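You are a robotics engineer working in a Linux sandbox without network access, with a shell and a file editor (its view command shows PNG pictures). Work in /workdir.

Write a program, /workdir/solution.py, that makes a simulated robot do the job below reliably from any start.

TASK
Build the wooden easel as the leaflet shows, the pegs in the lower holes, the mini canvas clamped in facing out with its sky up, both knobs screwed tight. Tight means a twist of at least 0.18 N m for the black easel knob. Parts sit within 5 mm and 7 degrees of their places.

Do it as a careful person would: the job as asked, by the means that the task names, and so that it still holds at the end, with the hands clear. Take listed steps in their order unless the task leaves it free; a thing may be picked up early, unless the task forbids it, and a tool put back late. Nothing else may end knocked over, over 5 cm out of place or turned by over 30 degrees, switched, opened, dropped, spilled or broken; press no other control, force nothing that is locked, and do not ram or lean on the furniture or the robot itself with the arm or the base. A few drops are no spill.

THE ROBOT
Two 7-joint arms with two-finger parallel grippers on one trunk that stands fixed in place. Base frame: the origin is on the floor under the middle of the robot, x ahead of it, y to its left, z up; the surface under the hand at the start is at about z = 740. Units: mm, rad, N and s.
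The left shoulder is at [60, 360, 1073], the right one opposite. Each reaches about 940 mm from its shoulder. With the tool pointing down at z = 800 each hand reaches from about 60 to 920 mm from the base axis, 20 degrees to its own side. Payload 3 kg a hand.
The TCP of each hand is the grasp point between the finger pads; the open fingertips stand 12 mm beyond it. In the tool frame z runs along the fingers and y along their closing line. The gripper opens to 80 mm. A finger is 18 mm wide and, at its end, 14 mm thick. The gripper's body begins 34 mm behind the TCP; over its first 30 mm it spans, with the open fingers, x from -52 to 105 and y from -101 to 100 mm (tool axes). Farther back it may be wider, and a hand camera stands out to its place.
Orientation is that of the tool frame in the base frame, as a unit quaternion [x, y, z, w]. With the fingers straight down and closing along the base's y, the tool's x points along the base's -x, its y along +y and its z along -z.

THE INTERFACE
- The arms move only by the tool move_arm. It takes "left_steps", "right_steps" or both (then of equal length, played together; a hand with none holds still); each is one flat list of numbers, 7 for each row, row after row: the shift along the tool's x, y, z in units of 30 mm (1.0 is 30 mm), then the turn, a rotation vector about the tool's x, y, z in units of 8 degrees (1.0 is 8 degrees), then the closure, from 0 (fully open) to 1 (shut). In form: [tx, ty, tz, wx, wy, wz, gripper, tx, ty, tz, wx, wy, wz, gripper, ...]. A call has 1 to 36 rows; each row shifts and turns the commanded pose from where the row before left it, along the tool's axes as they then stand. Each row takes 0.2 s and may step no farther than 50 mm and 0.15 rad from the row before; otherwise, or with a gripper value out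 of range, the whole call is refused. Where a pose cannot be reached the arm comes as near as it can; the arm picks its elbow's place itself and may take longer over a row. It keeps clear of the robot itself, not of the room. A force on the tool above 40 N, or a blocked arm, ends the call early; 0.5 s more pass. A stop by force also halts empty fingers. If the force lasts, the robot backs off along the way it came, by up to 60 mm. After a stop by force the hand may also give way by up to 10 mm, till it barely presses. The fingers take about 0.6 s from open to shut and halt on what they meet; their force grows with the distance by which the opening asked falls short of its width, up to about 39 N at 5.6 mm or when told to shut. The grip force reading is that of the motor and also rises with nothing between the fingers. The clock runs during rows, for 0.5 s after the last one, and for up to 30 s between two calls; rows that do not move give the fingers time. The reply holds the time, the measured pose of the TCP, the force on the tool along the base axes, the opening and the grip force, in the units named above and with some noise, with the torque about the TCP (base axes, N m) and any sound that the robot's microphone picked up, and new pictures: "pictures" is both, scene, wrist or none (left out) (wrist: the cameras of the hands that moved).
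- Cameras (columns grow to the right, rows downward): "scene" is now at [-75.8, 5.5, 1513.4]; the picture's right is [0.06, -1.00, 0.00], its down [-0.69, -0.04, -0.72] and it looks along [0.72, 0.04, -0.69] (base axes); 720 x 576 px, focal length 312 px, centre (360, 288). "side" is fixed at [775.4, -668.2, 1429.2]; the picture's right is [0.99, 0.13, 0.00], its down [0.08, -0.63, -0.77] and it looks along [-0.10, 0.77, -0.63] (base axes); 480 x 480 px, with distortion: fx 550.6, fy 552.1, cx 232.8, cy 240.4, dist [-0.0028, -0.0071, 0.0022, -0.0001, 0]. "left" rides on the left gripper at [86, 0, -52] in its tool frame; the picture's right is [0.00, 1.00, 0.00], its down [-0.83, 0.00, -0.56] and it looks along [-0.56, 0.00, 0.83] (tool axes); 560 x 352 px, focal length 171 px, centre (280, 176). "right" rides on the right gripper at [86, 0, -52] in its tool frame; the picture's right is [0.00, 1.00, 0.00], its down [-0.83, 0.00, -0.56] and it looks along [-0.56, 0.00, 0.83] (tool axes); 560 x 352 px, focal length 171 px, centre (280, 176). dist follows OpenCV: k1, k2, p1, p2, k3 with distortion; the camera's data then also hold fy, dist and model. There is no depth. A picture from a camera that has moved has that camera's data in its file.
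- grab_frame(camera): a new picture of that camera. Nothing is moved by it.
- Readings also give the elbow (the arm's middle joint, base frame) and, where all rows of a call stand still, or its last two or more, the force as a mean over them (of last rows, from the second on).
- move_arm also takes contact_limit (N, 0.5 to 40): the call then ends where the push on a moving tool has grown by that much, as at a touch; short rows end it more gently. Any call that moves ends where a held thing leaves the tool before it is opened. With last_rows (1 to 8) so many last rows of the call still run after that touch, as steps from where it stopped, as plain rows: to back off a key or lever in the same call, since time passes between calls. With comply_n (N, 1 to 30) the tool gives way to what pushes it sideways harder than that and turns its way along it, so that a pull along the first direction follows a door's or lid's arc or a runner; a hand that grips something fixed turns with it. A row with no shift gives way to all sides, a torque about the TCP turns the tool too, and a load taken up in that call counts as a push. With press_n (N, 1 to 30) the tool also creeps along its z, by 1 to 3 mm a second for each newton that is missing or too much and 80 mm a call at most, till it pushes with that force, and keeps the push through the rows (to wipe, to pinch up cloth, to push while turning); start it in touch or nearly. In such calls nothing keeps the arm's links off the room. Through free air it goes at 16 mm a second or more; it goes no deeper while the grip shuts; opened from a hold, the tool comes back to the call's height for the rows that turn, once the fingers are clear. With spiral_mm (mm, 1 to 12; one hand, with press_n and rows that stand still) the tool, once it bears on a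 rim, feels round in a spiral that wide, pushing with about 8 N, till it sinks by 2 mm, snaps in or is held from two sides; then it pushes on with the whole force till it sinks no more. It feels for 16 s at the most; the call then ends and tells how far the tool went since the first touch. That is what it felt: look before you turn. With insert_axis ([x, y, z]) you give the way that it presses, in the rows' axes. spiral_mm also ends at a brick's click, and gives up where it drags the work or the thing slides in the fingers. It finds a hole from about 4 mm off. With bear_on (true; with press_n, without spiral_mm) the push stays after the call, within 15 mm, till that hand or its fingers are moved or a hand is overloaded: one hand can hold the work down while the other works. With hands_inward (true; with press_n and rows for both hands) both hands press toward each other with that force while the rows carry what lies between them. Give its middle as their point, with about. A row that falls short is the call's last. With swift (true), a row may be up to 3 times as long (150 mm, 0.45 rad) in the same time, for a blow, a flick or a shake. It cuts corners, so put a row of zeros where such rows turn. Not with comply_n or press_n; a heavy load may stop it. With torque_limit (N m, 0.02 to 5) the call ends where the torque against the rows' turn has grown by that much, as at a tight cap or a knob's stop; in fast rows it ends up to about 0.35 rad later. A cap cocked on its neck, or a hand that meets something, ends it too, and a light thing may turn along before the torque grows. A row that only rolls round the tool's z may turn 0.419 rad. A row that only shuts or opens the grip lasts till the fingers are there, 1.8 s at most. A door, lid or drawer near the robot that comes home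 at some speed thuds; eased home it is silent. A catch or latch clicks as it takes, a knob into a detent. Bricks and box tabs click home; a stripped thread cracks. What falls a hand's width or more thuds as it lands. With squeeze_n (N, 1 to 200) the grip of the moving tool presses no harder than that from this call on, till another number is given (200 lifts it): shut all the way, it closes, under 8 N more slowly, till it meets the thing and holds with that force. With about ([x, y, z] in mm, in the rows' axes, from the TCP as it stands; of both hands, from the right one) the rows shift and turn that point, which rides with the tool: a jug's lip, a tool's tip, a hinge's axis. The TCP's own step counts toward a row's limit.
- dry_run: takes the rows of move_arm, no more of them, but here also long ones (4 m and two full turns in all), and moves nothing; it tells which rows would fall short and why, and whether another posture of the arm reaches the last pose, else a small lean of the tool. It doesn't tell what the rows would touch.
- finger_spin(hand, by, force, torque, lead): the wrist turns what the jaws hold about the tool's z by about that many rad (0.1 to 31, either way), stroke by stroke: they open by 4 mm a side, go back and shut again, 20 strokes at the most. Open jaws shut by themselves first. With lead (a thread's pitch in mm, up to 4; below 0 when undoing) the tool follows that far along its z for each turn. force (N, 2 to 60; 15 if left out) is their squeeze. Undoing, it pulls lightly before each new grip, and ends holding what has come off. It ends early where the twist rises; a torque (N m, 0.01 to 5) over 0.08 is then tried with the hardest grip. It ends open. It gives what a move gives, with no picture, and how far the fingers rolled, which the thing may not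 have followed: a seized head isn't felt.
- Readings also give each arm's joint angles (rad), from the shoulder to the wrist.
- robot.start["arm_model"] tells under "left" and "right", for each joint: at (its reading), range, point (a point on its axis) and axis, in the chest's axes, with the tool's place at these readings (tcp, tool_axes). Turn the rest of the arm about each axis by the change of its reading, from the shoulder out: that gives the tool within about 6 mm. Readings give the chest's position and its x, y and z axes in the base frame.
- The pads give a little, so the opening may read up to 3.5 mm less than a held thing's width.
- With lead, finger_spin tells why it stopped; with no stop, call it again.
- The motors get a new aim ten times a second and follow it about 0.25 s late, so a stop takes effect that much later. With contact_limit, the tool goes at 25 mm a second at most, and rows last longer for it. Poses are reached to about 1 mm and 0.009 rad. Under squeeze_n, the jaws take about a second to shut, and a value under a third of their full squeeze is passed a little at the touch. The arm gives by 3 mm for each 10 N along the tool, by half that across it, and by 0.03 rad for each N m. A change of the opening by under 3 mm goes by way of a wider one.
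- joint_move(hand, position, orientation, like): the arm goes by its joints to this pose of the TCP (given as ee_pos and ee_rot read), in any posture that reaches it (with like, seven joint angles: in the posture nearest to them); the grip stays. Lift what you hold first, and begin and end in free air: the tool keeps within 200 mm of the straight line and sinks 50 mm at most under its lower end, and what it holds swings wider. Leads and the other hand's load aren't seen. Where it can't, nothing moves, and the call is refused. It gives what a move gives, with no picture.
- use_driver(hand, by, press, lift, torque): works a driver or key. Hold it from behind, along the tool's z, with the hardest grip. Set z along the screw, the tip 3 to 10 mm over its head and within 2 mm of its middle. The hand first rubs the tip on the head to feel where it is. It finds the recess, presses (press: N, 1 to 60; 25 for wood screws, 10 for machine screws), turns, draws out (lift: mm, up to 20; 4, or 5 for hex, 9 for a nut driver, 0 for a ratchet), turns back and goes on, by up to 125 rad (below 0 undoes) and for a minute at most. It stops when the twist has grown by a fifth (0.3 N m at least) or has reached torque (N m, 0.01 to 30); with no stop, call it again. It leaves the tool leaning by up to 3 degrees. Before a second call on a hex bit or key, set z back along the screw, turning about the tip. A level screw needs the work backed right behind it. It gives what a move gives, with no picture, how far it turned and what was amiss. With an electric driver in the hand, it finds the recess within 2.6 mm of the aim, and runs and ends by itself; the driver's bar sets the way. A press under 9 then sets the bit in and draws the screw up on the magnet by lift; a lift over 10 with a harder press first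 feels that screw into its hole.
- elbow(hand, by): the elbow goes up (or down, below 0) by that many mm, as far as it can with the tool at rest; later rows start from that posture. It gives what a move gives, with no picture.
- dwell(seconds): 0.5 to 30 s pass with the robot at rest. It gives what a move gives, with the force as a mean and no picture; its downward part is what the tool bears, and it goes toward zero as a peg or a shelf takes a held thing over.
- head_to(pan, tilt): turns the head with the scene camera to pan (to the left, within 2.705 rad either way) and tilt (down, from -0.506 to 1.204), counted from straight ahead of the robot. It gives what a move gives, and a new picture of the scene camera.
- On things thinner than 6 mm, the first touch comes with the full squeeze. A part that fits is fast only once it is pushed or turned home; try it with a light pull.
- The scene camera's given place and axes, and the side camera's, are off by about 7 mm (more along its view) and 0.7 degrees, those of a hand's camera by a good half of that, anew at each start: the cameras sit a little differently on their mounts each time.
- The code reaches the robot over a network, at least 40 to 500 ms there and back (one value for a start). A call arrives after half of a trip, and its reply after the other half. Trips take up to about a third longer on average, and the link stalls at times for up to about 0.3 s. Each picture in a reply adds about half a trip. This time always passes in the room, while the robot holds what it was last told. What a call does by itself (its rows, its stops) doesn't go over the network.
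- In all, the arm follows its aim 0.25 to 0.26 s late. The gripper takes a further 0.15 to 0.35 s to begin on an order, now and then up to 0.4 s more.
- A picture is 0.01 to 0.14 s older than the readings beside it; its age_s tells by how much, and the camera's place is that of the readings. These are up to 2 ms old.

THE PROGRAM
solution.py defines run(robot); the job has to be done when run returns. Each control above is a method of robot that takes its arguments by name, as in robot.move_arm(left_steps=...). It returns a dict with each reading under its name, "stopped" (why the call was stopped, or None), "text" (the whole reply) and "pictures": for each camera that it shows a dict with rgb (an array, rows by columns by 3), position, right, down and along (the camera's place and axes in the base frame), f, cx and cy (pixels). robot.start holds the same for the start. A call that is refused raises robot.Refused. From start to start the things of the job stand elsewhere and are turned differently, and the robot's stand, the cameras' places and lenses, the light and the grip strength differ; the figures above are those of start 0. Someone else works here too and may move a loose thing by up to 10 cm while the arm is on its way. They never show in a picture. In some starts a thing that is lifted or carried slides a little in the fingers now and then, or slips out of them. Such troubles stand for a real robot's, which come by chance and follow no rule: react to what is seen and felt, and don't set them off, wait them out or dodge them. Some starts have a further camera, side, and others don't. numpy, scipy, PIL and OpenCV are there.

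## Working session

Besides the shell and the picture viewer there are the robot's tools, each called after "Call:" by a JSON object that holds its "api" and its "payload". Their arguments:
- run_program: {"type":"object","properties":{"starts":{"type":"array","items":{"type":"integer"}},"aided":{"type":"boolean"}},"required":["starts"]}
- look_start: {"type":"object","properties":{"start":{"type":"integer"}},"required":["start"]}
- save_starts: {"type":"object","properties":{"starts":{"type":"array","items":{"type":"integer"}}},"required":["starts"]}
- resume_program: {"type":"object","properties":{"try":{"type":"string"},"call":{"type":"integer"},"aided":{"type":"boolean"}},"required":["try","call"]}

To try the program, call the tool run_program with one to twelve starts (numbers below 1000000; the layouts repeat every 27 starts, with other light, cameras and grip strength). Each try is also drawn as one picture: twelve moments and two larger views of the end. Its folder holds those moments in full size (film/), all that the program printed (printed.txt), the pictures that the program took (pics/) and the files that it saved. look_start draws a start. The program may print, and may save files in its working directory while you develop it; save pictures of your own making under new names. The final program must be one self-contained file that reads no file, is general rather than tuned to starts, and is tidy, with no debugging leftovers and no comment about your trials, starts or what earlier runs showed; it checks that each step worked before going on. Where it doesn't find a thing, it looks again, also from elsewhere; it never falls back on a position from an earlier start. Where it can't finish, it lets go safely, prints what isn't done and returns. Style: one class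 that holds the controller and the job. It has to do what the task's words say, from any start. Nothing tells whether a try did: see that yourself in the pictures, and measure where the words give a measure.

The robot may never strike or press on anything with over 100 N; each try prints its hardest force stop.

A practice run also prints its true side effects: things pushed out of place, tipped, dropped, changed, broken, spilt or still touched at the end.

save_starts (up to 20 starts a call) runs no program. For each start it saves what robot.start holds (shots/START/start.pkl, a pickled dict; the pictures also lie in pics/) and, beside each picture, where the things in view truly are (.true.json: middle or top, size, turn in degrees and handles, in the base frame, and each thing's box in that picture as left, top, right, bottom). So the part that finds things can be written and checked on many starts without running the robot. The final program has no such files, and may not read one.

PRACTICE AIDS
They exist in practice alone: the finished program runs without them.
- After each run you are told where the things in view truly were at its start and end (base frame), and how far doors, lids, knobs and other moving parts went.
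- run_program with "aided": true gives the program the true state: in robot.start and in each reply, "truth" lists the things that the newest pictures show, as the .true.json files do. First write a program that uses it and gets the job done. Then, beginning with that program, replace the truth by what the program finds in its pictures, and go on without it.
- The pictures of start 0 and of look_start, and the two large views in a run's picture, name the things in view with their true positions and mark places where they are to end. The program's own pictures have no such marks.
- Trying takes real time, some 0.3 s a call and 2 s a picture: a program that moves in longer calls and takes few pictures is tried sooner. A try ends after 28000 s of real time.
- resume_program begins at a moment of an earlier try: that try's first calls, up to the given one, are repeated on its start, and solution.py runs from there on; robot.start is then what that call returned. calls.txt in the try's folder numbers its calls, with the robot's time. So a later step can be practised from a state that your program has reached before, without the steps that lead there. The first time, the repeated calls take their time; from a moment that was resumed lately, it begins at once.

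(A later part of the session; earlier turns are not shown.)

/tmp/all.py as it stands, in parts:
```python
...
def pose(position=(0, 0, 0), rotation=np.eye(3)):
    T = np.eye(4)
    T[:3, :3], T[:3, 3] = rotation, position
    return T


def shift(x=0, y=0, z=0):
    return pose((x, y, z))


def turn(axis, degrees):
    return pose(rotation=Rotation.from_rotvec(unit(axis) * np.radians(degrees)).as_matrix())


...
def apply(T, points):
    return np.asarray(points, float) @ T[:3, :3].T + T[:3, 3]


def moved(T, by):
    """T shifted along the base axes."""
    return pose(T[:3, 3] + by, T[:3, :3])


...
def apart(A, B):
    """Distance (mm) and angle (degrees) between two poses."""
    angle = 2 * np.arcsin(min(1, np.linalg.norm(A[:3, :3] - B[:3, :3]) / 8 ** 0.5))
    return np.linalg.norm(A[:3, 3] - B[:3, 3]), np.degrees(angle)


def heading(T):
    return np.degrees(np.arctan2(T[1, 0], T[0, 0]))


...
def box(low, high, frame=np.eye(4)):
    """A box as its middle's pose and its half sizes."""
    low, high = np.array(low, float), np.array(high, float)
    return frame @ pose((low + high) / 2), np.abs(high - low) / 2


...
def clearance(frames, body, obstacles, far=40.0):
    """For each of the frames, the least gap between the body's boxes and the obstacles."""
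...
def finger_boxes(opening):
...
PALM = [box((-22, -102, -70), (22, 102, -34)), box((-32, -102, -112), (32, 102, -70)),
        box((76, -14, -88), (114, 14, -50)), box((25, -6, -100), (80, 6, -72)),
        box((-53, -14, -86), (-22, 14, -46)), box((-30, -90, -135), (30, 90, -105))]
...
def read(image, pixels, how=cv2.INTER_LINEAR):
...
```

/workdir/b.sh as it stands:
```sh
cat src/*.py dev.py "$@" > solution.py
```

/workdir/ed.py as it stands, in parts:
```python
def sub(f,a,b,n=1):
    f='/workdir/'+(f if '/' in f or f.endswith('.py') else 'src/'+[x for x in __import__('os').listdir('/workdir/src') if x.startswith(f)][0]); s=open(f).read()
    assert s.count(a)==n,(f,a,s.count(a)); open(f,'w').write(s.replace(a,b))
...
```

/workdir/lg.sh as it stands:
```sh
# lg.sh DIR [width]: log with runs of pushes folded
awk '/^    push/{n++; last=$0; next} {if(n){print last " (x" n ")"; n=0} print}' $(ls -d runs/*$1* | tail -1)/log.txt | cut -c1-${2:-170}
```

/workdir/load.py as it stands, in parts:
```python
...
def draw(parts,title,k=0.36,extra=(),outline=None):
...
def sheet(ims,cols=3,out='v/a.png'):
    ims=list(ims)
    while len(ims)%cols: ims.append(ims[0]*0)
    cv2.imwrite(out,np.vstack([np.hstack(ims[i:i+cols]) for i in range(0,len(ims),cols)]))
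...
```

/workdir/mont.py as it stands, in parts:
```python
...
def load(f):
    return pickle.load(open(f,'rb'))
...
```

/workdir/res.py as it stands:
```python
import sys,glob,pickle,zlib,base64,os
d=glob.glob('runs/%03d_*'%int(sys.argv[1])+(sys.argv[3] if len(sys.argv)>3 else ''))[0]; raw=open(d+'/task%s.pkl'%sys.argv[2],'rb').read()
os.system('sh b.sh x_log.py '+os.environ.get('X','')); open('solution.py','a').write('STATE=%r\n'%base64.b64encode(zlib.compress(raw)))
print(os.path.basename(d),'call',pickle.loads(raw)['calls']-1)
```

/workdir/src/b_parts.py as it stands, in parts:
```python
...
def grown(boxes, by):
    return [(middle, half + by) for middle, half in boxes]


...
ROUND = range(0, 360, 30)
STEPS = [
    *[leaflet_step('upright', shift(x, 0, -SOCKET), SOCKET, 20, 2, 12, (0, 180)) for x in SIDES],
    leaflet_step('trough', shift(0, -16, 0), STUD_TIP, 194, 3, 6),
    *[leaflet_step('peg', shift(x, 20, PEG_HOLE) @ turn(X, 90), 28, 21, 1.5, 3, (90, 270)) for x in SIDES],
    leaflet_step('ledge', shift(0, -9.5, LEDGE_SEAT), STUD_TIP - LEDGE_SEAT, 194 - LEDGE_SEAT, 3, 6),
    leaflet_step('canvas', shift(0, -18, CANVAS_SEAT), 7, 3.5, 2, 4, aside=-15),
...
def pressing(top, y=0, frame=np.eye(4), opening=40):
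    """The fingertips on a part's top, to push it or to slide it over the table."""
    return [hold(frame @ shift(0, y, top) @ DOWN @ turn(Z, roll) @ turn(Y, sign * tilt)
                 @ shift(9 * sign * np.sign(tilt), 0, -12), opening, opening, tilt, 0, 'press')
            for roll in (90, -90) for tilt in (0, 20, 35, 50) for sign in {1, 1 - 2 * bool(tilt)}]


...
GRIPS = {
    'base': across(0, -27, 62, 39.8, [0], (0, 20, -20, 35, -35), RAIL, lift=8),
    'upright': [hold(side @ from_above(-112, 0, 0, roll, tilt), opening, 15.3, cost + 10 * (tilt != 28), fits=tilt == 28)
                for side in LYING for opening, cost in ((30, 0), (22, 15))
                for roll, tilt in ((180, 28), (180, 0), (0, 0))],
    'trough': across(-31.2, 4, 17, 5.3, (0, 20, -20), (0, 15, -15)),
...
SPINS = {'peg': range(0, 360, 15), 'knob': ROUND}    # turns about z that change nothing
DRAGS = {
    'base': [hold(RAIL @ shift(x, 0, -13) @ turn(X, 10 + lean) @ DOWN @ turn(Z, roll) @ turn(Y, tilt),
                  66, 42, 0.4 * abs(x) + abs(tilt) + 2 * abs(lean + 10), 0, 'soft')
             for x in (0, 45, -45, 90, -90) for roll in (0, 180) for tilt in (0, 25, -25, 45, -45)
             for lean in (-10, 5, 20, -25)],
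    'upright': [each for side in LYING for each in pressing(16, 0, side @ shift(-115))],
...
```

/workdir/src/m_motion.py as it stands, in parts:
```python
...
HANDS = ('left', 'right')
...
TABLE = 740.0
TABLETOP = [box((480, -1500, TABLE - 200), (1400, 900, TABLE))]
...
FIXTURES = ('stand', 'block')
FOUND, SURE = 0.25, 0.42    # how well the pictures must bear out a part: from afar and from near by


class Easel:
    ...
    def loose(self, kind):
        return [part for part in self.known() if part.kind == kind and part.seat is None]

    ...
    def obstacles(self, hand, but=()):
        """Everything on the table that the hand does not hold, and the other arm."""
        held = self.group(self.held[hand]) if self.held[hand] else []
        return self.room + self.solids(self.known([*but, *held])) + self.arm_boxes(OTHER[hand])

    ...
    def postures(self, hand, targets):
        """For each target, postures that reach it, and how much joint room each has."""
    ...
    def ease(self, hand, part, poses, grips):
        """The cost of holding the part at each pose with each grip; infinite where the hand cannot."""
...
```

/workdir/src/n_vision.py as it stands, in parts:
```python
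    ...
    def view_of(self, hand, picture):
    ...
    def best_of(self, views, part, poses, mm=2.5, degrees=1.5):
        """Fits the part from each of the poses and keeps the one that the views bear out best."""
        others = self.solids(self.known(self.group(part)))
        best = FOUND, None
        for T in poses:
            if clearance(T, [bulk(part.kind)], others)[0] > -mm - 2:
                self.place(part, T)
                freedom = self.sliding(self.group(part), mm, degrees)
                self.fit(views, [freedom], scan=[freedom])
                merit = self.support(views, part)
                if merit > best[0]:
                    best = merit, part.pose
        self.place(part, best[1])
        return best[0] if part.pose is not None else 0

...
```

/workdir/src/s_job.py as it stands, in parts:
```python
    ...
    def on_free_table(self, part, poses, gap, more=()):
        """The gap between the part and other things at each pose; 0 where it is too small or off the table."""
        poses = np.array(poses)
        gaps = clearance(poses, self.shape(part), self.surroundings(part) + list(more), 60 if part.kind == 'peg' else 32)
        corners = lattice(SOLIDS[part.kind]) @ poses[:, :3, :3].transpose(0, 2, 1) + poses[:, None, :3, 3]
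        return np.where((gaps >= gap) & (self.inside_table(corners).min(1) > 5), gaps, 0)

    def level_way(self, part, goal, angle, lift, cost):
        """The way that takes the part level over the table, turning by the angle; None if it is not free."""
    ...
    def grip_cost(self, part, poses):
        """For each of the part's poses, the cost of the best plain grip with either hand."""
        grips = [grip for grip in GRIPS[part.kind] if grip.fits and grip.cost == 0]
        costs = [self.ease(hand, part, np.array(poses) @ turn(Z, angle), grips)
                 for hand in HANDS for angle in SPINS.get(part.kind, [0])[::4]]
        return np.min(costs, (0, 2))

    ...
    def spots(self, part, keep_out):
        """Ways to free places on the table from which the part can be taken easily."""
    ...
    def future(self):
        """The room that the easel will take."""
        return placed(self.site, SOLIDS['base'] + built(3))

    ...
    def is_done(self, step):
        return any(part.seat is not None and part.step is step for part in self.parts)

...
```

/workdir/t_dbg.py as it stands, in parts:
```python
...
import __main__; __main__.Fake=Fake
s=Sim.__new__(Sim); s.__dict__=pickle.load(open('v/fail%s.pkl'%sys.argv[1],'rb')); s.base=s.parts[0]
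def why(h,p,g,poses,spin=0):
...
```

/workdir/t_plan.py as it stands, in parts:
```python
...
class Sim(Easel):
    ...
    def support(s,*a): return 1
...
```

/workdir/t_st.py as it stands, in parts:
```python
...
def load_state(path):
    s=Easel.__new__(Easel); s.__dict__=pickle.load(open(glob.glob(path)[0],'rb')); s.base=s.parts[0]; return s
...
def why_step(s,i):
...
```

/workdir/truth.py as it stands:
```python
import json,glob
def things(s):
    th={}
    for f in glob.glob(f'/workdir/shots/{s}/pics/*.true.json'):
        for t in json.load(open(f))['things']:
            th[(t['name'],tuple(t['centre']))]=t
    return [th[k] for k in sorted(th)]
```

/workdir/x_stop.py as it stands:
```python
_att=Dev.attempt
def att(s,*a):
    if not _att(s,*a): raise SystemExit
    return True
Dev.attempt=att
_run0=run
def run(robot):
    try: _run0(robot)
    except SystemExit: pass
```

```bash
cd /workdir && python - <<'E'
import pickle,types,sys
sys.path.insert(0,'.')
st=pickle.load(open('runs/036_start111/task14.pkl','rb')); print(st['calls'], st['reply']['t'])
E
sed -n 520,532p runs/036_start111/calls.txt; cat load.py t_st.py t_view.py; for r in 031_start111 031_start119; do echo $r; sh lg.sh $r | grep -B3 -A8 slipped | cut -c1-200; done
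```

```text
527 1269.2
520 1260.1 s finger_spin
521 1260.9 s move_arm
522 1262.6 s move_arm
523 1263.6 s move_arm
524 1263.7 s grab_frame
525 1263.9 s grab_frame
526 1269.2 s move_arm
527 1273.8 s move_arm
528 1274.0 s grab_frame
529 1275.0 s move_arm
530 1276.0 s move_arm
531 1276.8 s move_arm
532 1282.0 s move_arm
import sys,glob,time
exec(''.join(open(f).read() for f in sorted(glob.glob('/workdir/src/*.py'))+['/workdir/dev.py','/workdir/fake.py']))
def survey_set(d):
    st=pickle.load(open(d+'/start.pkl','rb')); s=Easel(SimpleNamespace(start=st)); views=[]; truth={}
    for h in HANDS:
        o=OTHER[h]; s.tool[o]=shift(430,430*OUTWARD[o],1070)@DOWN; s.joints[o]=solve(s.arm[o],s.tool[o],[0,0,0,2.2,0,1,0])[0][0]
        for i in range(6):
            v=pickle.load(open(f'{d}/{h}{i}.pkl','rb')); s.tool[h]=v['tool']; views.append(s.view_of(h,v))
            truth.update({(t['name'],tuple(t['centre'])):t for t in v['truth']})
    return s,views,world(truth.values())
def overlay(s,view,parts=None,k=1):
    im=cv2.resize(view.image[...,::-1].astype(np.uint8),None,fx=k,fy=k,interpolation=cv2.INTER_CUBIC)
    for t in s.traces([view],parts or s.known()):
        for u in s.project(view,apply(t.part.pose,t.points)): cv2.circle(im,tuple(np.round((u+.5)*k-.5).astype(int).tolist()),0,(0,255,0),-1)
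    return im
COL=dict(base=(90,170,220),upright=(60,120,200),trough=(160,140,20),ledge=(40,140,230),clamp=(30,50,110),crown=(80,150,150),peg=(0,0,255),knob=(0,0,0),canvas=(200,60,200),block=(140,200,220),stand=(120,200,120))
def draw(parts,title,k=0.36,extra=(),outline=None):
    im=np.full((int(680*k),int(1600*k),3),255,np.uint8)
    px=lambda p:np.c_[(900-p[:,1])*k,(1120-p[:,0])*k].astype(np.int32)
    def bx(M,h,c,fill=False):
        pts=cv2.convexHull(px(lattice([(M,h)])))
        cv2.fillConvexPoly(im,pts,c) if fill else cv2.polylines(im,[pts],True,c,1)
    for M,h in sorted(extra,key=lambda b:b[1][2]): bx(M,h,(int(max(0,235-1.5*h[2])),)*3,True)
    if outline is not None: cv2.polylines(im,[px(outline)],True,(255,0,0))
    for p in parts:
        if p.pose is not None:
            for M,h in placed(p.pose,SOLIDS[p.kind]): bx(M,h,COL[p.kind])
    cv2.putText(im,title,(4,14),0,0.5,(0,0,255)); cv2.rectangle(im,(0,0),im.shape[1::-1],(0,0,0)); return im
def sheet(ims,cols=3,out='v/a.png'):
    ims=list(ims)
    while len(ims)%cols: ims.append(ims[0]*0)
    cv2.imwrite(out,np.vstack([np.hstack(ims[i:i+cols]) for i in range(0,len(ims),cols)]))
def run_dir(r): return sorted(glob.glob('/workdir/runs/*_start%s'%r))[-1] if '_' not in str(r) else '/workdir/runs/'+r
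def fresh(L=0): return Easel(SimpleNamespace(start=pickle.load(open('/workdir/shots/%d/start.pkl'%L,'rb'))))
def replay(s,d,ns):
    views=[]; truth={}
    for n in ns:
        h,p,st=pickle.load(open('%s/view%03d.pkl'%(d,n),'rb')); p=dict(p); p['rgb']=cv2.imdecode(p['rgb'],-1)
        for k in('arm','tool','joints','width','aim'): setattr(s,k,st[k])
        views.append(s.view_of(h,p)); truth.update({(t['name'],tuple(t['centre'])):t for t in st['truth']})
    return views,list(truth.values())
exec(open('load.py').read())
def load_state(path):
    s=Easel.__new__(Easel); s.__dict__=pickle.load(open(glob.glob(path)[0],'rb')); s.base=s.parts[0]; return s
def why(s,h,p,g,poses,spin=0):
    t=s.imagine(); t.opening[h]=t.width[h]=g.opening; at=p.pose@turn(Z,spin)@g.pose
    ok=t.glide(h,[at@HOVER,at,moved(at,g.lift*Z)],p); print('take',ok,t.joints[h],s.ease(h,p,[p.pose@turn(Z,spin),poses[-1]],[g]).ravel())
    if not ok: return
    t.held[h],t.in_tool[h],t.width[h]=p,inverse(g.pose),g.width; T=[P@g.pose for P in poses]; Q,r=t.postures(h,T[:1]); print(' ends',Q[0][r[0]>0].round(1).tolist()[:4],r.max())
    paths=list(t.candidates(h,T[0])); poses,track,poss=t.follow(h,paths,t.joints[h]); 
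    _,on,go=t.follow(h,[through(T,30,7)]*len(paths),track[:,-1]); print(' ',poss*1+go*poss)
    print(' ',[(int(k),int(clearance(poses[k],t.body(h),t.obstacles(h)).min()),int(clearance(poses[k],t.body(h),TABLETOP).min()),int(t.link_gaps(h,np.r_[track[k],on[k]],t.obstacles(h)).min())) for k in np.nonzero(poss&go)[0][:9]])
def why_step(s,i):
    step=STEPS[i]; seat=s.rail()@step.seat; grips=[g for g in GRIPS[step.kind] if g.fits]
    for p in s.loose(step.kind):
        print(p.kind,p.pose[:3,3])
        for h in HANDS:
            a=s.ease(h,p,p.pose@[turn(Z,a) for a in SPINS.get(p.kind,[0])],grips); b=s.ease(h,p,[seat@turn(Z,a) for a in step.turns],grips)
            print(h,'take',a.min(0),'place',b.min(0))
            for k in np.argsort(a.min(0)+b.min(0))[:2]:
                if np.isfinite(a.min(0)+b.min(0))[k]:
                    an=step.turns[b[:,k].argmin()]; why(s,h,p,grips[k],[seat@shift(0,step.aside,step.top+16)@turn(Z,an),seat@turn(Z,an)],list(SPINS.get(p.kind,[0]))[a[:,k].argmin()])
def show(*ss): sheet([draw(s.parts,'',0.6,s.room,s.outline) for s in ss],1)
exec(open('load.py').read())
def load_view(run,n):
    hand,d,st=pickle.load(open(glob.glob('runs/%03d_*/view%03d.pkl'%(run,n))[0] if isinstance(run,int) else '%s/view%03d.pkl'%(run,n),'rb'))
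    d=dict(d); d['rgb']=cv2.imdecode(d['rgb'],-1)
    s=Easel.__new__(Easel); s.__dict__=st; s.base=s.parts[0]
    return s,s.view_of(hand,d),hand
if __name__=='__main__':
    ims=[]
    for a in sys.argv[2:]:
        s,v,h=load_view(int(sys.argv[1]) if sys.argv[1].isdigit() else sys.argv[1],int(a)); im=overlay(s,v,k=1.5); cv2.putText(im,a,(4,14),0,0.5,(0,0,255)); ims.append(im)
    sheet(ims,2 if len(ims)>1 else 1)
031_start111
  confirm v75 m0.87 d1.2,0.0 e1.2,0.1,0.0 y-0.0 t0/0
  held w23.0 f43 0.0,0.0,1.3|0.0,-0.0,0.0
   ! c352 stopped in row 16 (left hand): the held thing left the tool; the commanded pose is now the measured one ['heard: thud']
TROUBLE c352 the crown slipped out of the fingers @ fit_part>carry>travel>drive>drive
survey c380 t716 cpu3 views11 room110 -0.4,-2.2,-6.1|0.3,-0.1,-0.3 1.4,-1.0,-2.7|-0.2,-0.1,0.0
   bas 0.75 -0.8,-0.5/0.5 sta 0.89 -0.6,-1.2/0.5 kno 0.75 -1.2,-0.7 kno 0.77 -1.5,-0.5 blo 0.94 -1.0,-1.0/0.0 cro 0.94 -0.1,0.1/0.0
TAKE c380 t716 crown left firm0 
  confirm v87 m0.95 d0.7,0.0 e0.5,0.0,0.0 y0.1 t0/0
  confirm v88 m0.93 d0.8,0.0 e1.3,-0.2,0.0 y0.0 t0/0
  held w23.0 f43 0.1,0.0,-0.3|0.0,-0.0,0.0
  inspect v90 m7.5,7.9 base d0.6,0.2 e-1.1,0.0,-0.1 y-0.8 t0/0 crown d-1.1,0.0,-0.7 e-0.2,1.1,-0.0 y-0.1 t10/10 lean -0.9,-0.8 0.0,0.0
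    push -1.3,-1.7,14.0>-5: -0.6,-0.4,2.1 F0.6,0.4,1.5 (x2)
031_start119
TAKE c49 t119 upright left firm0 >660,539,173
  confirm v16 m0.90 d1.4,0.0 e0.1,1.5,0.0 y-7.0 t90/90
  confirm v17 m0.74 d0.1,0.0 e0.1,1.5,0.0 y25.0 t90/90
TROUBLE c58 the upright slipped out of the fingers @ set_base>clear_site><genexpr>>put_aside>relocate>take>take>line>drive>drive
survey c90 t200 cpu6 views12 room157 -3.5,2.4,0.9|0.7,0.3,0.2 1.4,1.1,-2.5|0.3,-0.6,0.1
   bas 0.86 -0.4,-0.0/0.4 tro 0.90 0.0,1.6/0.4 led 0.89 -0.5,1.1/0.3 cla 0.91 0.3,0.7/0.5 can 0.89 -1.3,-0.6/0.4 sta 0.86 -1.0,-0.8/0.4 kno 0.70 -0.8,0.4 kno 0.75 -1.0,-0
TAKE c90 t200 upright left firm0 >660,539,175
  confirm v30 m0.87 d1.0,0.1 e-0.7,1.5,0.0 y29.0 t90/90
  confirm v31 m0.80 d0.3,0.0 e-0.4,1.5,0.0 y79.0 t90/90
  held w15.4 f30 -0.0,0.0,-0.0|0.0,0.1,0.0
    push -0.9,-1.1,44.7>-8: 0.2,-0.8,0.3 F0.0,-0.3,-0.5 (x1)
  confirm v32 m0.83 d1.5,0.3 e-0.5,0.7,0.0 y-4.3 t90/90
```

```bash
cd /workdir && X=x_stop.py python res.py 36 14 111
```

```text
036_start111 call 526
```

Call:
{"api": "resume_program", "payload": {"try": "036_start111", "call": 526, "aided": true}}

```text
start 111: the program ran to its end; ended at 1113 s after 1 calls; force stops 0; side effects: none; picture: runs/037_start111/film.png
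truly, at the start (base frame, mm): easel base middle [778.0, -4.0, 770.0], turned 77.0 degrees; easel upright middle [576.0, -18.0, 748.0], turned 98.0 degrees; ledge peg middle [548.0, -209.0, 764.0], turned 82.0 degrees; easel upright middle [645.0, -15.0, 748.0], turned 89.0 degrees; ledge peg middle [650.0, -184.0, 764.0], turned -1.0 degrees; brush trough middle [585.0, 405.0, 747.0], turned -75.0 degrees; canvas ledge middle [698.0, 289.0, 751.0], turned -88.0 degrees; dark canvas clamp middle [820.0, 254.0, 751.0], turned -82.0 degrees; crown rail middle [892.0, 276.0, 746.0], turned 91.0 degrees; mini canvas middle [737.0, -315.0, 815.0], turned -63.0 degrees; black easel knob middle [615.0, -323.0, 782.0], turned -84.0 degrees; black easel knob middle [620.0, -371.0, 782.0], turned -84.0 degrees; fittings block middle [613.0, -303.0, 760.0], turned -84.0 degrees; slotted canvas block middle [737.0, -315.0, 757.0], turned -63.0 degrees
truly, at the end (base frame, mm): easel base middle [611.0, -10.0, 770.0], turned -89.0 degrees; easel upright middle [640.0, 50.0, 895.0], turned -90.0 degrees; easel upright middle [641.0, -69.0, 895.0], turned -89.0 degrees; brush trough middle [608.0, -10.0, 806.0], turned -89.0 degrees; canvas ledge middle [623.0, -9.0, 847.0], turned -90.0 degrees; dark canvas clamp middle [647.0, -10.0, 980.0], turned -90.0 degrees; crown rail middle [661.0, -9.0, 1005.0], turned -89.0 degrees; mini canvas middle [627.0, -10.0, 915.0], turned -89.0 degrees; black easel knob middle [664.0, -69.0, 1021.0], turned -79.0 degrees; black easel knob middle [621.0, -371.0, 782.0], turned -84.0 degrees
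Trouble: the right hand was stopped on its way
```

```bash
cd /workdir && ls runs/037_start111; wc -l runs/037_start111/calls.txt; grep finger_spin runs/037_start111/calls.txt; echo; grep finger_spin runs/036_start111/calls.txt; tail -3 runs/037_start111/calls.txt; cat runs/037_start111/log.txt | cut -c1-250 | head; diff runs/036_start111/calls.txt runs/037_start111/calls.txt | head -8
```

```text
calls.txt
film
film.png
log.txt
moves.txt
printed.txt
solution.py
task14.pkl
trouble528.pkl
527 runs/037_start111/calls.txt
429 868.1 s finger_spin
430 934.3 s finger_spin
431 974.5 s finger_spin
518 1101.2 s finger_spin
519 1103.3 s finger_spin
520 1105.5 s finger_spin

429 867.5 s finger_spin
430 933.3 s finger_spin
431 973.4 s finger_spin
518 1154.6 s finger_spin
519 1220.5 s finger_spin
520 1260.1 s finger_spin
525 1109.7 s grab_frame
526 1111.5 s move_arm
527 1113.2 s move_arm
   stray c528 n18 right 0.0,0.7,-0.0,2.0,1.6,1.6,-0.9 0.7,1.0,-0.6,0.5,0.5,1.9,-0.9
TROUBLE c528 the right hand was stopped on its way @ align>nudge>travel>go>go
422,544c422,527
< 422 793.9 s move_arm
< 423 794.8 s move_arm
< 424 795.6 s move_arm
< 425 798.4 s move_arm
< 426 799.6 s move_arm
< 427 800.4 s move_arm
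< 428 801.2 s move_arm
```

View /workdir/runs/037_start111/film.png

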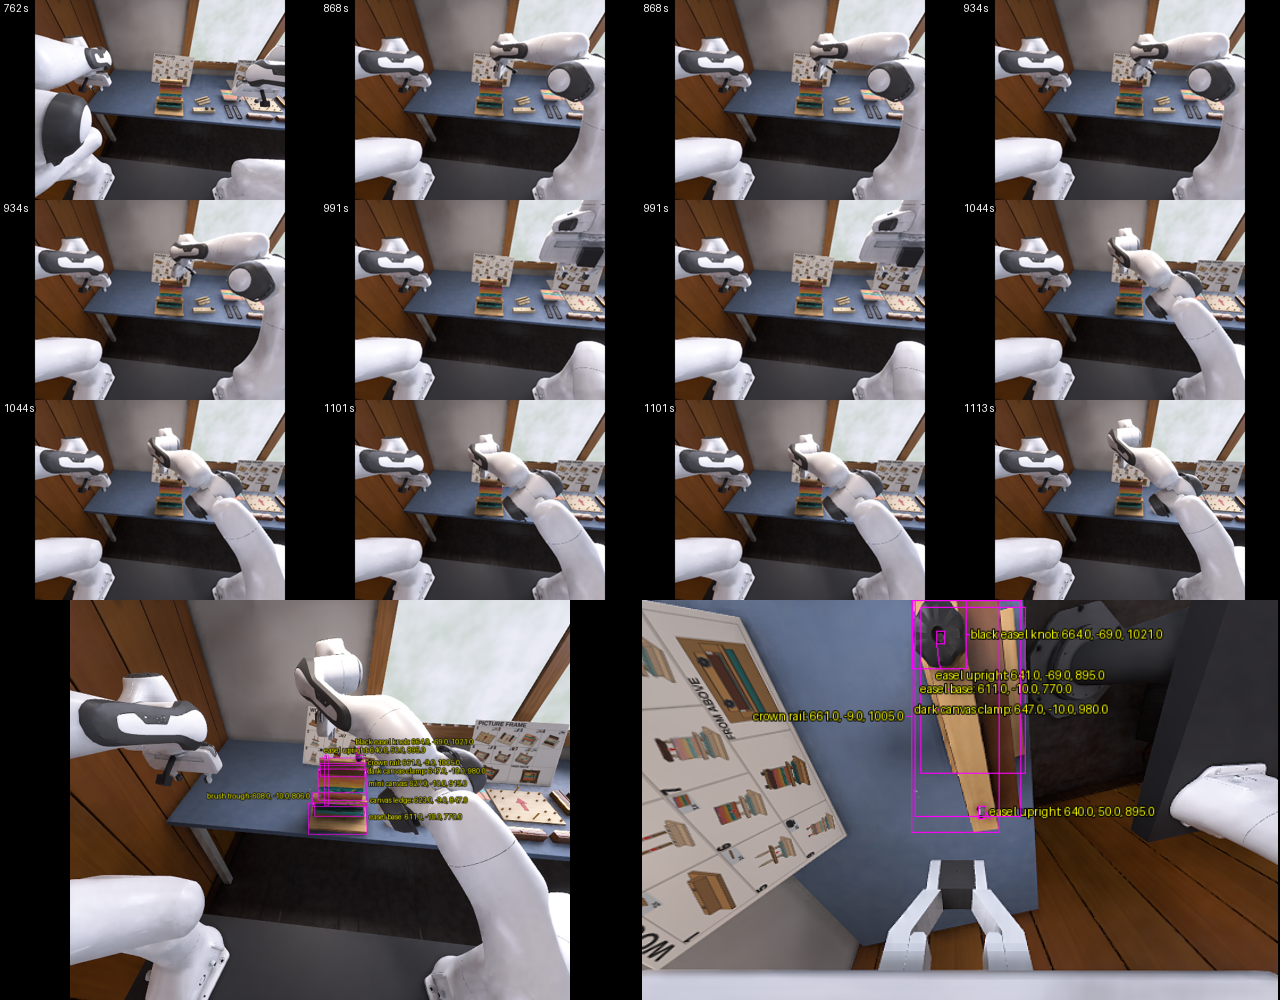

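```bash
cd /workdir && for r in 029_start64 030_start81 030_start83 030_start87 030_start89; do echo == $r; grep -E 'TROUBLE|thud|left the tool' runs/$r/log.txt | cut -c1-150 | awk '!s[substr($0,14,40)]++' | head -9; done
```

```text
== 029_start64
TROUBLE c86 the base does not reach the table @ set_base>relocate>set_down
   ! c87 stopped in row 4 (right hand): the held thing left the tool; the commanded pose is now the measured one []
TROUBLE c87 the base slipped out of the fingers @ clear_hands>carry>travel>drive
TROUBLE c163 the upright does not sit in its place @ fit_part>check_seat
TROUBLE c193 the upright is not to be seen @ fit_part
== 030_start81
TROUBLE c633 the clamp does not go in @ fit_part
TROUBLE c634 the left hand was stopped on its way @ clear_hands>carry>travel
   ! c637 None ['heard: thud']
TROUBLE c661 no hand gets at the clamp @ fit_part>draw_near
TROUBLE c661 the left hand finds no way @ clear_hands>carry>travel
== 030_start83
   ! c61 stopped in row 15 (right hand): the held thing left the tool; the commanded pose is now the measured one []
TROUBLE c61 the peg slipped out of the fingers @ set_base>clear_site><genexpr>>put_aside>relocate>set_down>push>push>line>drive>drive
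   ! c234 stopped in row 18 (left hand): the held thing left the tool; the commanded pose is now the measured one ['heard: thud']
TROUBLE c234 the peg slipped out of the fingers @ fit_part>carry>travel>drive>drive
TROUBLE c287 the peg is not to be seen @ fit_part
TROUBLE c313 no hand gets at the peg @ fit_part>draw_near
== 030_start87
   ! c629 None ['heard: thud']
TROUBLE c633 the clamp does not sit in its place @ fit_part>check_seat
TROUBLE c660 the clamp is not to be seen @ fit_part
== 030_start89
TROUBLE c57 the upright slipped out of the fingers @ set_base>clear_site><genexpr>>put_aside>relocate>take>take>line>drive>drive
TROUBLE c109 the base is not where it was @ set_base>relocate>take>take>confirm>confirm
   ! c189 stopped in row 8 (left hand): the held thing left the tool; the commanded pose is now the measured one ['heard: thud']
TROUBLE c189 the upright slipped out of the fingers @ fit_part>carry>travel>drive>drive
TROUBLE c257 the left hand cannot get clear @ fit_part>rest
TROUBLE c257 the left hand cannot get clear @ clear_hands>rest
TROUBLE c337 the peg slipped out of the fingers @ fit_part>take>take>line>drive>drive
   ! c515 stopped in row 9 (left hand): the held thing left the tool; the commanded pose is now the measured one []
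TROUBLE c515 the ledge slipped out of the fingers @ fit_part>carry>travel>drive>drive
```

```bash
cd /workdir && cat ed.py fake.py t_plan.py allplan.sh
```

```text
def sub(f,a,b,n=1):
    f='/workdir/'+(f if '/' in f or f.endswith('.py') else 'src/'+[x for x in __import__('os').listdir('/workdir/src') if x.startswith(f)][0]); s=open(f).read()
    assert s.count(a)==n,(f,a,s.count(a)); open(f,'w').write(s.replace(a,b))
def swap(f,start,end,new):
    """replace from start up to (not including) end"""
    f='/workdir/'+(f if '/' in f or f.endswith('.py') else 'src/'+[x for x in __import__('os').listdir('/workdir/src') if x.startswith(f)][0]); s=open(f).read()
    assert s.count(start)==1,(f,start,s.count(start)); i=s.index(start); j=s.index(end,i+1) if end else len(s); open(f,'w').write(s[:i]+new+s[j:])
import pickle
class Fake:
    """kinematics only"""
    class Refused(Exception): pass
    def __init__(s,L):
        s.start=st=pickle.load(open(f'/workdir/shots/{L}/start.pkl','rb')); e=Easel.__new__(Easel); e.held={}; e.note(st); s.block=0
        chest=pose(st['chest position'],np.array(st['chest axes']).T)
        s.arm={h:arm_from_model(st['arm_model'][h],chest) for h in HANDS}; s.q=dict(e.joints); s.T=dict(e.tool); s.w=dict(e.width); s.t=0; s.least=9; s.short=0
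    def reply(s):
        o=dict(t=s.t,stopped=None,text='')
        for h in HANDS:
            o.update({h+'_ee_pos':s.T[h][:3,3].copy(),h+'_ee_rot':Rotation.from_matrix(s.T[h][:3,:3]).as_quat(),h+'_joint angles':s.q[h],h+'_grip_width':s.w[h],h+'_ft_force':[0,0,0],h+'_torque':[0,0,0],h+'_finger_force':0})
        return o
    def move_arm(s,left_steps=None,right_steps=None,**k):
        for h,rows in(('left',left_steps),('right',right_steps)):
            if rows:
                for r in np.reshape(rows,(-1,7)):
                    assert np.linalg.norm(r[:3])*30<=50 and np.radians(np.linalg.norm(r[3:6])*8)<=0.15,r
                    s.T[h]=s.T[h]@twist(np.r_[r[:3]*30,np.radians(r[3:6]*8)]); q,ok=solve(s.arm[h],s.T[h],s.q[h],12); s.q[h]=q[0]; s.w[h]=max(80*(1-r[6]),s.block); s.t+=.2
                    s.short+=not ok[0]; s.least=min(s.least,joint_room(s.arm[h],q)[0])
        s.t+=.8; return s.reply()
    def joint_move(s,hand,position,orientation,like=None):
        s.T[hand]=pose(position,Rotation.from_quat(orientation).as_matrix()); s.q[hand]=solve(s.arm[hand],s.T[hand],like)[0][0]; s.t+=3; return s.reply()
exec(open('load.py').read())
from truth import things
import traceback
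class Sim(Easel):
    def __init__(s,L):
        super().__init__(Fake(L)); s.L=L; s.T=world(things(L)); s.log=[]
        if not any(t.kind=='stand' for t in s.T):
            c=[t for t in s.T if t.kind=='canvas'][0]; s.T.append(SimpleNamespace(kind='stand',pose=moved(c.pose,-12*Z)))
    def survey(s):
        if s.surveys: raise SystemError
        s.surveys=1; T=list(s.T)
        for p in s.parts:
            i=[t.kind for t in T].index(p.kind); p.pose=T.pop(i).pose
            if p.kind in('peg','knob'): p.pose[:3,:3]=np.eye(3)
        src=[81,55,110,111,112,113,114,115,89,36,118,119,39,121,41,123,124,125,126,127,128,129,49,50,132,133,134][s.L]
        s.room,s.outline=pickle.load(open('v/room%d.pkl'%src,'rb'))
        s.rest('right'); s.rest('left')
    def TASK(s,i): pass
    def confirm(s,*a): pass
    def inspect(s,*a): return 1
    def check_seat(s,*a): pass
    def screw(s,hand): s.held[hand]=None; return True
    def look(s,hand): return None
    def support(s,*a): return 1
    def fingers(s,hand,opening,**k):
        s.robot.block=s.want if opening==0 else 0; super().fingers(hand,opening,**k)
    def line(s,hand,goal,step=20,degrees=5,**k):
        return super().line(hand,goal,step,degrees,**k) and k.get('contact_limit')!=2
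    def push(s,hand,frame,height,force,step=1): 
        s.line(hand,moved(s.aim[hand],(max(height,0)-s.offset(hand,frame)[2])*frame[:3,2]),10); return s.offset(hand,frame)[2]-(1.0 if force==3 else 0)+6*(force==2)
    def take(s,plan):
        s.want=plan.grip.width; g=plan.grip; e=plan.way.poses[-1]@bulk(plan.part.kind)[0]
        s.log.append('%s%s%s%d'%(plan.part.kind[:3],plan.hand[0].upper(),'' if g.mode=='firm' else g.mode[0],g.cost)+('' if hasattr(plan.way,'turn') else '>%d,%d,%d'%(*e[:2,3],heading(e)) ))
        super().take(plan)
    def attempt(s,action,*a): action(*a); return True
if __name__=='__main__':
  for L in map(int,sys.argv[1:]):
    t=time.time(); s=Sim(L); out='ok'
    try: 
        import io,contextlib
        with contextlib.redirect_stdout(io.StringIO()): s.run()
    except RuntimeError as e:
        out='FAIL %s @%s'%(e,'>'.join(f.name for f in traceback.extract_tb(e.__traceback__)[3:])); pickle.dump(s.__dict__,open('v/fail%d.pkl'%L,'wb'))
    print(L,out,'cpu %.0f t %.0f short %d room %.2f'%(time.time()-t,s.robot.t,s.robot.short,s.robot.least),' '.join(s.log),flush=True)
export OMP_NUM_THREADS=1 OPENBLAS_NUM_THREADS=1
echo ${@:-$(seq 0 26)} | xargs -n1 -P2 timeout 200 python t_plan.py > v/p0.txt 2>&1; sort -n v/p0.txt | sed 's/ uprL0 uprL0 troL0 pegR0 pegR0 ledL0/ ../; s/ knoR0 knoR0/ ../' | cut -c1-330
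```

```bash
cd /workdir && cp -r src src_old8 && python - <<'E'
from ed import *
sub('n_',"best = FOUND, None","best = (KNOB_FOUND if part.kind == 'knob' else FOUND), None")
sub('m_',"FOUND, SURE = 0.25, 0.42    # how well the pictures must bear out a part: from afar and from near by\n","FOUND, SURE = 0.25, 0.42    # how well the pictures must bear out a part: from afar and from near by\nKNOB_FOUND = 0.5            # any small black thing looks somewhat like a knob\n")
sub('t_plan.py',"    def support(s,*a): return 1\n","    def support(s,*a): return 1\n    def view_of(s,*a): return None\n")
E
grep -h "confirm" runs/031*/log.txt runs/03[3-6]*/log.txt | grep -v ' y' | awk '{print $3}' | sort | uniq -c | tr '\n' ' '; time sh allplan.sh 0 7 17 22
```

```text
      5 m0.00       1 m0.37       1 m0.40       1 m0.41       1 m0.42       2 m0.43       2 m0.45       1 m0.47       1 m0.48       4 m0.49       1 m0.51       3 m0.52       1 m0.53       1 m0.54       2 m0.55       1 m0.56       3 m0.57       2 m0.58       1 m0.60       2 m0.61       1 m0.63       1 m0.64       2 m0.66       1 m0.67       3 m0.69       1 m0.71       4 m0.72       4 m0.73       1 m0.74       1 m0.78       5 the 0 FAIL no hand gets at the knob @fit_part>draw_near cpu 70 t 525 short 0 room 0.28 uprL0>660,660,180 uprL0>660,599,180 pegR0>600,-380,-90 basLs30>610,20,-89 pegL45>600,520,0 uprL0 uprL0 troL0 pegR0 pegL0 ledL0 canR0 claL0 croL53 knoR0
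7 FAIL no hand gets at a peg @gather_pegs>reach_past_canvas cpu 28 t 94 short 0 room 0.44 uprL0>660,599,-180 uprL10>660,540,-180 basL0>609,-10,-89
17 FAIL no hand gets at the canvas @fit_part>draw_near cpu 54 t 396 short 0 room 0.07 uprL10>720,660,0 pegR0>720,-300,0 uprLp0>615,194,92 uprL0>690,600,-180 basL0>650,40,-89 ..
22 FAIL no hand gets at the crown @fit_part>draw_near cpu 76 t 476 short 0 room 0.21 uprL0>660,660,-180 uprL0>660,600,180 pegL0>570,-220,0 basL20>610,10,-90 pegL60>600,220,135 uprL0 uprL0 troL0 pegL0 pegL0 ledL0 canR0 claL0
real	2m27.666s
user	3m44.574s
sys	0m4.283s
```

```bash
cd /workdir && export OMP_NUM_THREADS=1 OPENBLAS_NUM_THREADS=1 && cat > t_f.py <<'E'
exec(open('t_st.py').read())
ss=[load_state('v/fail%s.pkl'%L) for L in sys.argv[1:]]
sheet([draw(s.parts,L,0.5,s.room,s.outline) for s,L in zip(ss,sys.argv[1:])],2)
for s,L in zip(ss,sys.argv[1:]):
    i=[s.is_done(st) or any(p.seat is not None and p.kind==st.kind and apart(p.seat,st.seat)[0]<5 for p in s.parts) for st in STEPS].index(False); print('==',L,i)
    if i: why_step(s,i)
E
python t_f.py 0 7 17 22 2>&1 | cut -c1-260
```

```text
== 0 10
knob [ 633. -277.  772.]
left take [inf] place [8.]
right take [24.] place [inf]
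== 7 0
== 17 6
canvas [ 892. -176.  752.]
left take [inf inf inf inf inf inf inf inf inf inf inf inf inf inf inf inf inf inf inf inf inf inf inf inf inf inf inf inf inf inf inf inf inf inf inf inf inf inf inf inf inf inf] place [24.   inf 25.2  inf  inf  inf  inf 29.7  inf 42.7  inf  inf  inf  inf  in
  inf  inf  inf  inf  inf  inf  inf  inf  inf]
right take [inf inf inf inf inf inf inf inf inf inf inf inf inf inf inf inf inf inf inf inf inf inf inf inf inf inf inf inf inf inf inf inf inf inf inf inf inf inf inf inf inf inf] place [52.   inf  inf  inf  inf  inf  inf 24.   inf 25.2  inf  inf  inf  inf  i
  inf  inf  inf  inf  inf  inf  inf  inf  inf]
== 22 8
crown [919. 308. 740.]
left take [inf inf inf inf inf inf inf inf inf inf inf inf inf inf inf inf inf inf inf inf inf inf inf inf inf inf inf inf inf inf] place [ 2.4  2.7  2.4 25.5  2.4  2.4  2.7  2.4 25.5  2.4  2.4  2.4  2.4  4.6  inf  2.4  2.4  2.4  2.4  4.6  2.4  2.4  2.4  2.4  
right take [inf inf inf inf inf inf inf inf inf inf inf inf inf inf inf inf inf inf inf inf inf inf inf inf inf inf inf inf inf inf] place [ 2.4  6.3  2.4 25.5  2.4  2.4  6.3  2.4 25.5  2.4  2.4  2.4  2.4  4.6  inf  2.4 12.3  2.4  2.4  4.6  2.4 12.3  2.4  2.4 
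```

View /workdir/v/a.png

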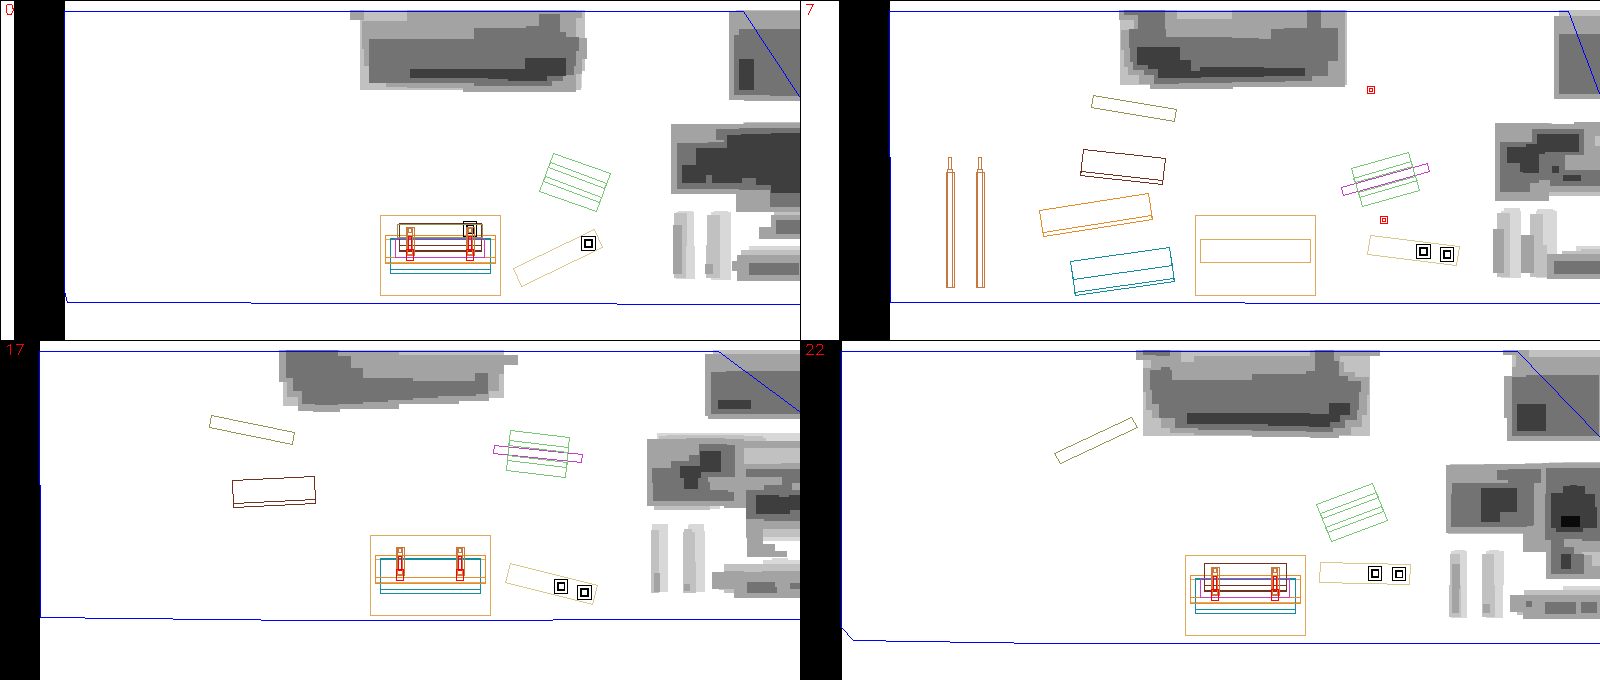

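```bash
cd /workdir && export OMP_NUM_THREADS=1 OPENBLAS_NUM_THREADS=1 && cat > t_g.py <<'E'
exec(open('t_st.py').read())
s=load_state('v/fail7.pkl'); c=s.loose('canvas')[0]; peg=max(s.loose('peg'),key=lambda p:p.pose[0,3]); print(peg.pose[:3,3],c.pose[:3,3],heading(c.pose))
for h in HANDS: print(h,s.ease(h,c,[c.pose],GRIPS['canvas']).min(), s.ease(h,peg,peg.pose@[turn(Z,a) for a in SPINS['peg']],GRIPS['peg']).min(0))
shoulder = s.arm['right'].points[1]
reach = [box((-70, -70, 0), (70, 70, 200), pose(at * (1, 1, 0) + TABLE * Z)) for at in np.linspace(peg.pose[:3, 3], shoulder, 12)[:4]]
w=s.spots(c,reach+grown(s.future(),10)); print([(x.poses[-1][:2,3],round(heading(x.poses[-1])),round(x.cost)) for x in w])
was=c.pose; c.pose=None
for h in HANDS: print(h,s.ease(h,peg,peg.pose@[turn(Z,a) for a in SPINS['peg']],GRIPS['peg']).min(0))
s=load_state('v/fail22.pkl'); c=s.loose('crown')[0]; print(c.pose[:3,3],heading(c.pose))
for h in HANDS: print(h,s.ease(h,c,[c.pose],DRAGS['crown']))
for d in (30,60,100,150,200):
    print(d,[ (a,int(s.grip_cost(c,[g])[0].clip(0,999)),bool(s.level_way(c,g,0,0,0))) for a in ROUND for g in [moved(c.pose,apply(turn(Z,a),d*X))] if s.on_free_table(c,[g],15)[0]])
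E
python t_g.py 2>&1 | cut -c1-400
```

```text
[ 940. -242.  740.] [ 761. -271.  752.] -74.0
left inf [inf inf inf inf inf inf inf inf]
right 0.0 [inf inf inf inf inf inf inf inf]
[(array([630., 480.]), 0, -17), (array([630., 480.]), 180, -17), (array([690., 480.]), 180, -16), (array([690., 480.]), 0, -16)]
left [inf inf inf inf inf inf inf inf]
right [ inf  inf  inf  inf  inf  8.9 42.  34.5]
[919. 308. 740.] -65.0
left [[inf inf inf inf inf inf inf inf inf inf inf inf inf inf]]
right [[inf inf inf inf inf inf inf inf inf inf inf inf inf inf]]
30 [(30, 999, True), (60, 999, True), (90, 999, True), (120, 999, True), (150, 999, True), (180, 999, True)]
60 [(30, 999, True), (60, 999, True), (90, 999, True), (120, 999, True), (150, 999, True), (180, 999, True), (210, 999, False)]
100 [(30, 999, True), (60, 999, True), (90, 999, True), (120, 999, True), (150, 0, True), (180, 0, True), (210, 0, False)]
150 [(60, 999, True), (90, 999, True), (120, 1, True), (150, 0, True), (180, 0, True), (210, 0, False), (240, 999, False)]
200 [(60, 999, True), (90, 999, True), (120, 0, True), (150, 0, True), (180, 0, True), (210, 0, False), (240, 999, False)]
```

```bash
cd /workdir && export OMP_NUM_THREADS=1 OPENBLAS_NUM_THREADS=1 && cat > t_g.py <<'E'
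exec(open('t_st.py').read())
s=load_state('v/fail22.pkl'); c=s.loose('crown')[0]; print(c.pose[:3,3],heading(c.pose))
for x in (0,45,-45):
  G=pressing(12,0,shift(x)); T=np.array([c.pose@g.pose for g in G]); body=PALM+finger_boxes(40)
  print(x,clearance(T,body,s.obstacles('left',[c])),clearance(T,body,TABLETOP),s.postures('left',T)[1].max(1),s.ease('left',c,[c.pose],G),sep='\n')
E
python t_g.py 2>&1 | cut -c1-400
```

```text
[919. 308. 740.] -65.0
0
[ 3.  -4.2  6.2 -9.8  9.  -9.1 12.   3.   6.2 -4.2  9.  -9.8 12.  -9.1]
[ 12.   12.   12.   12.    2.6  12.  -28.6  12.   12.   12.   12.    2.6  12.  -28.6]
[-1.  -1.  -1.   0.4 -1.   0.4 -1.  -1.  -1.  -1.  -1.   0.4 -1.   0.4]
[[inf inf inf inf inf inf inf inf inf inf inf inf inf inf]]
45
[-25.1 -25.1 -29.3 -17.3 -29.3 -23.4 -25.8 -25.1 -29.3 -25.1 -29.3 -17.3 -25.8 -23.4]
[ 12.   12.   12.   12.    2.6  12.  -28.6  12.   12.   12.   12.    2.6  12.  -28.6]
[-1.  -1.  -1.  -1.  -1.   0.2 -1.  -1.  -1.  -1.  -1.  -1.  -1.   0.2]
[[inf inf inf inf inf inf inf inf inf inf inf inf inf inf]]
-45
[34.  33.3 37.7 33.3 40.  33.3 40.  34.  37.7 33.3 40.  33.3 40.  33.3]
[ 12.   12.   12.   12.    2.6  12.  -28.6  12.   12.   12.   12.    2.6  12.  -28.6]
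[-1.   0.3 -1.   0.5 -1.   0.5 -1.  -1.  -1.   0.3 -1.   0.5 -1.   0.4]
[[inf 5.8 inf 0.  inf 0.  inf inf inf 5.9 inf 0.  inf inf]]
```

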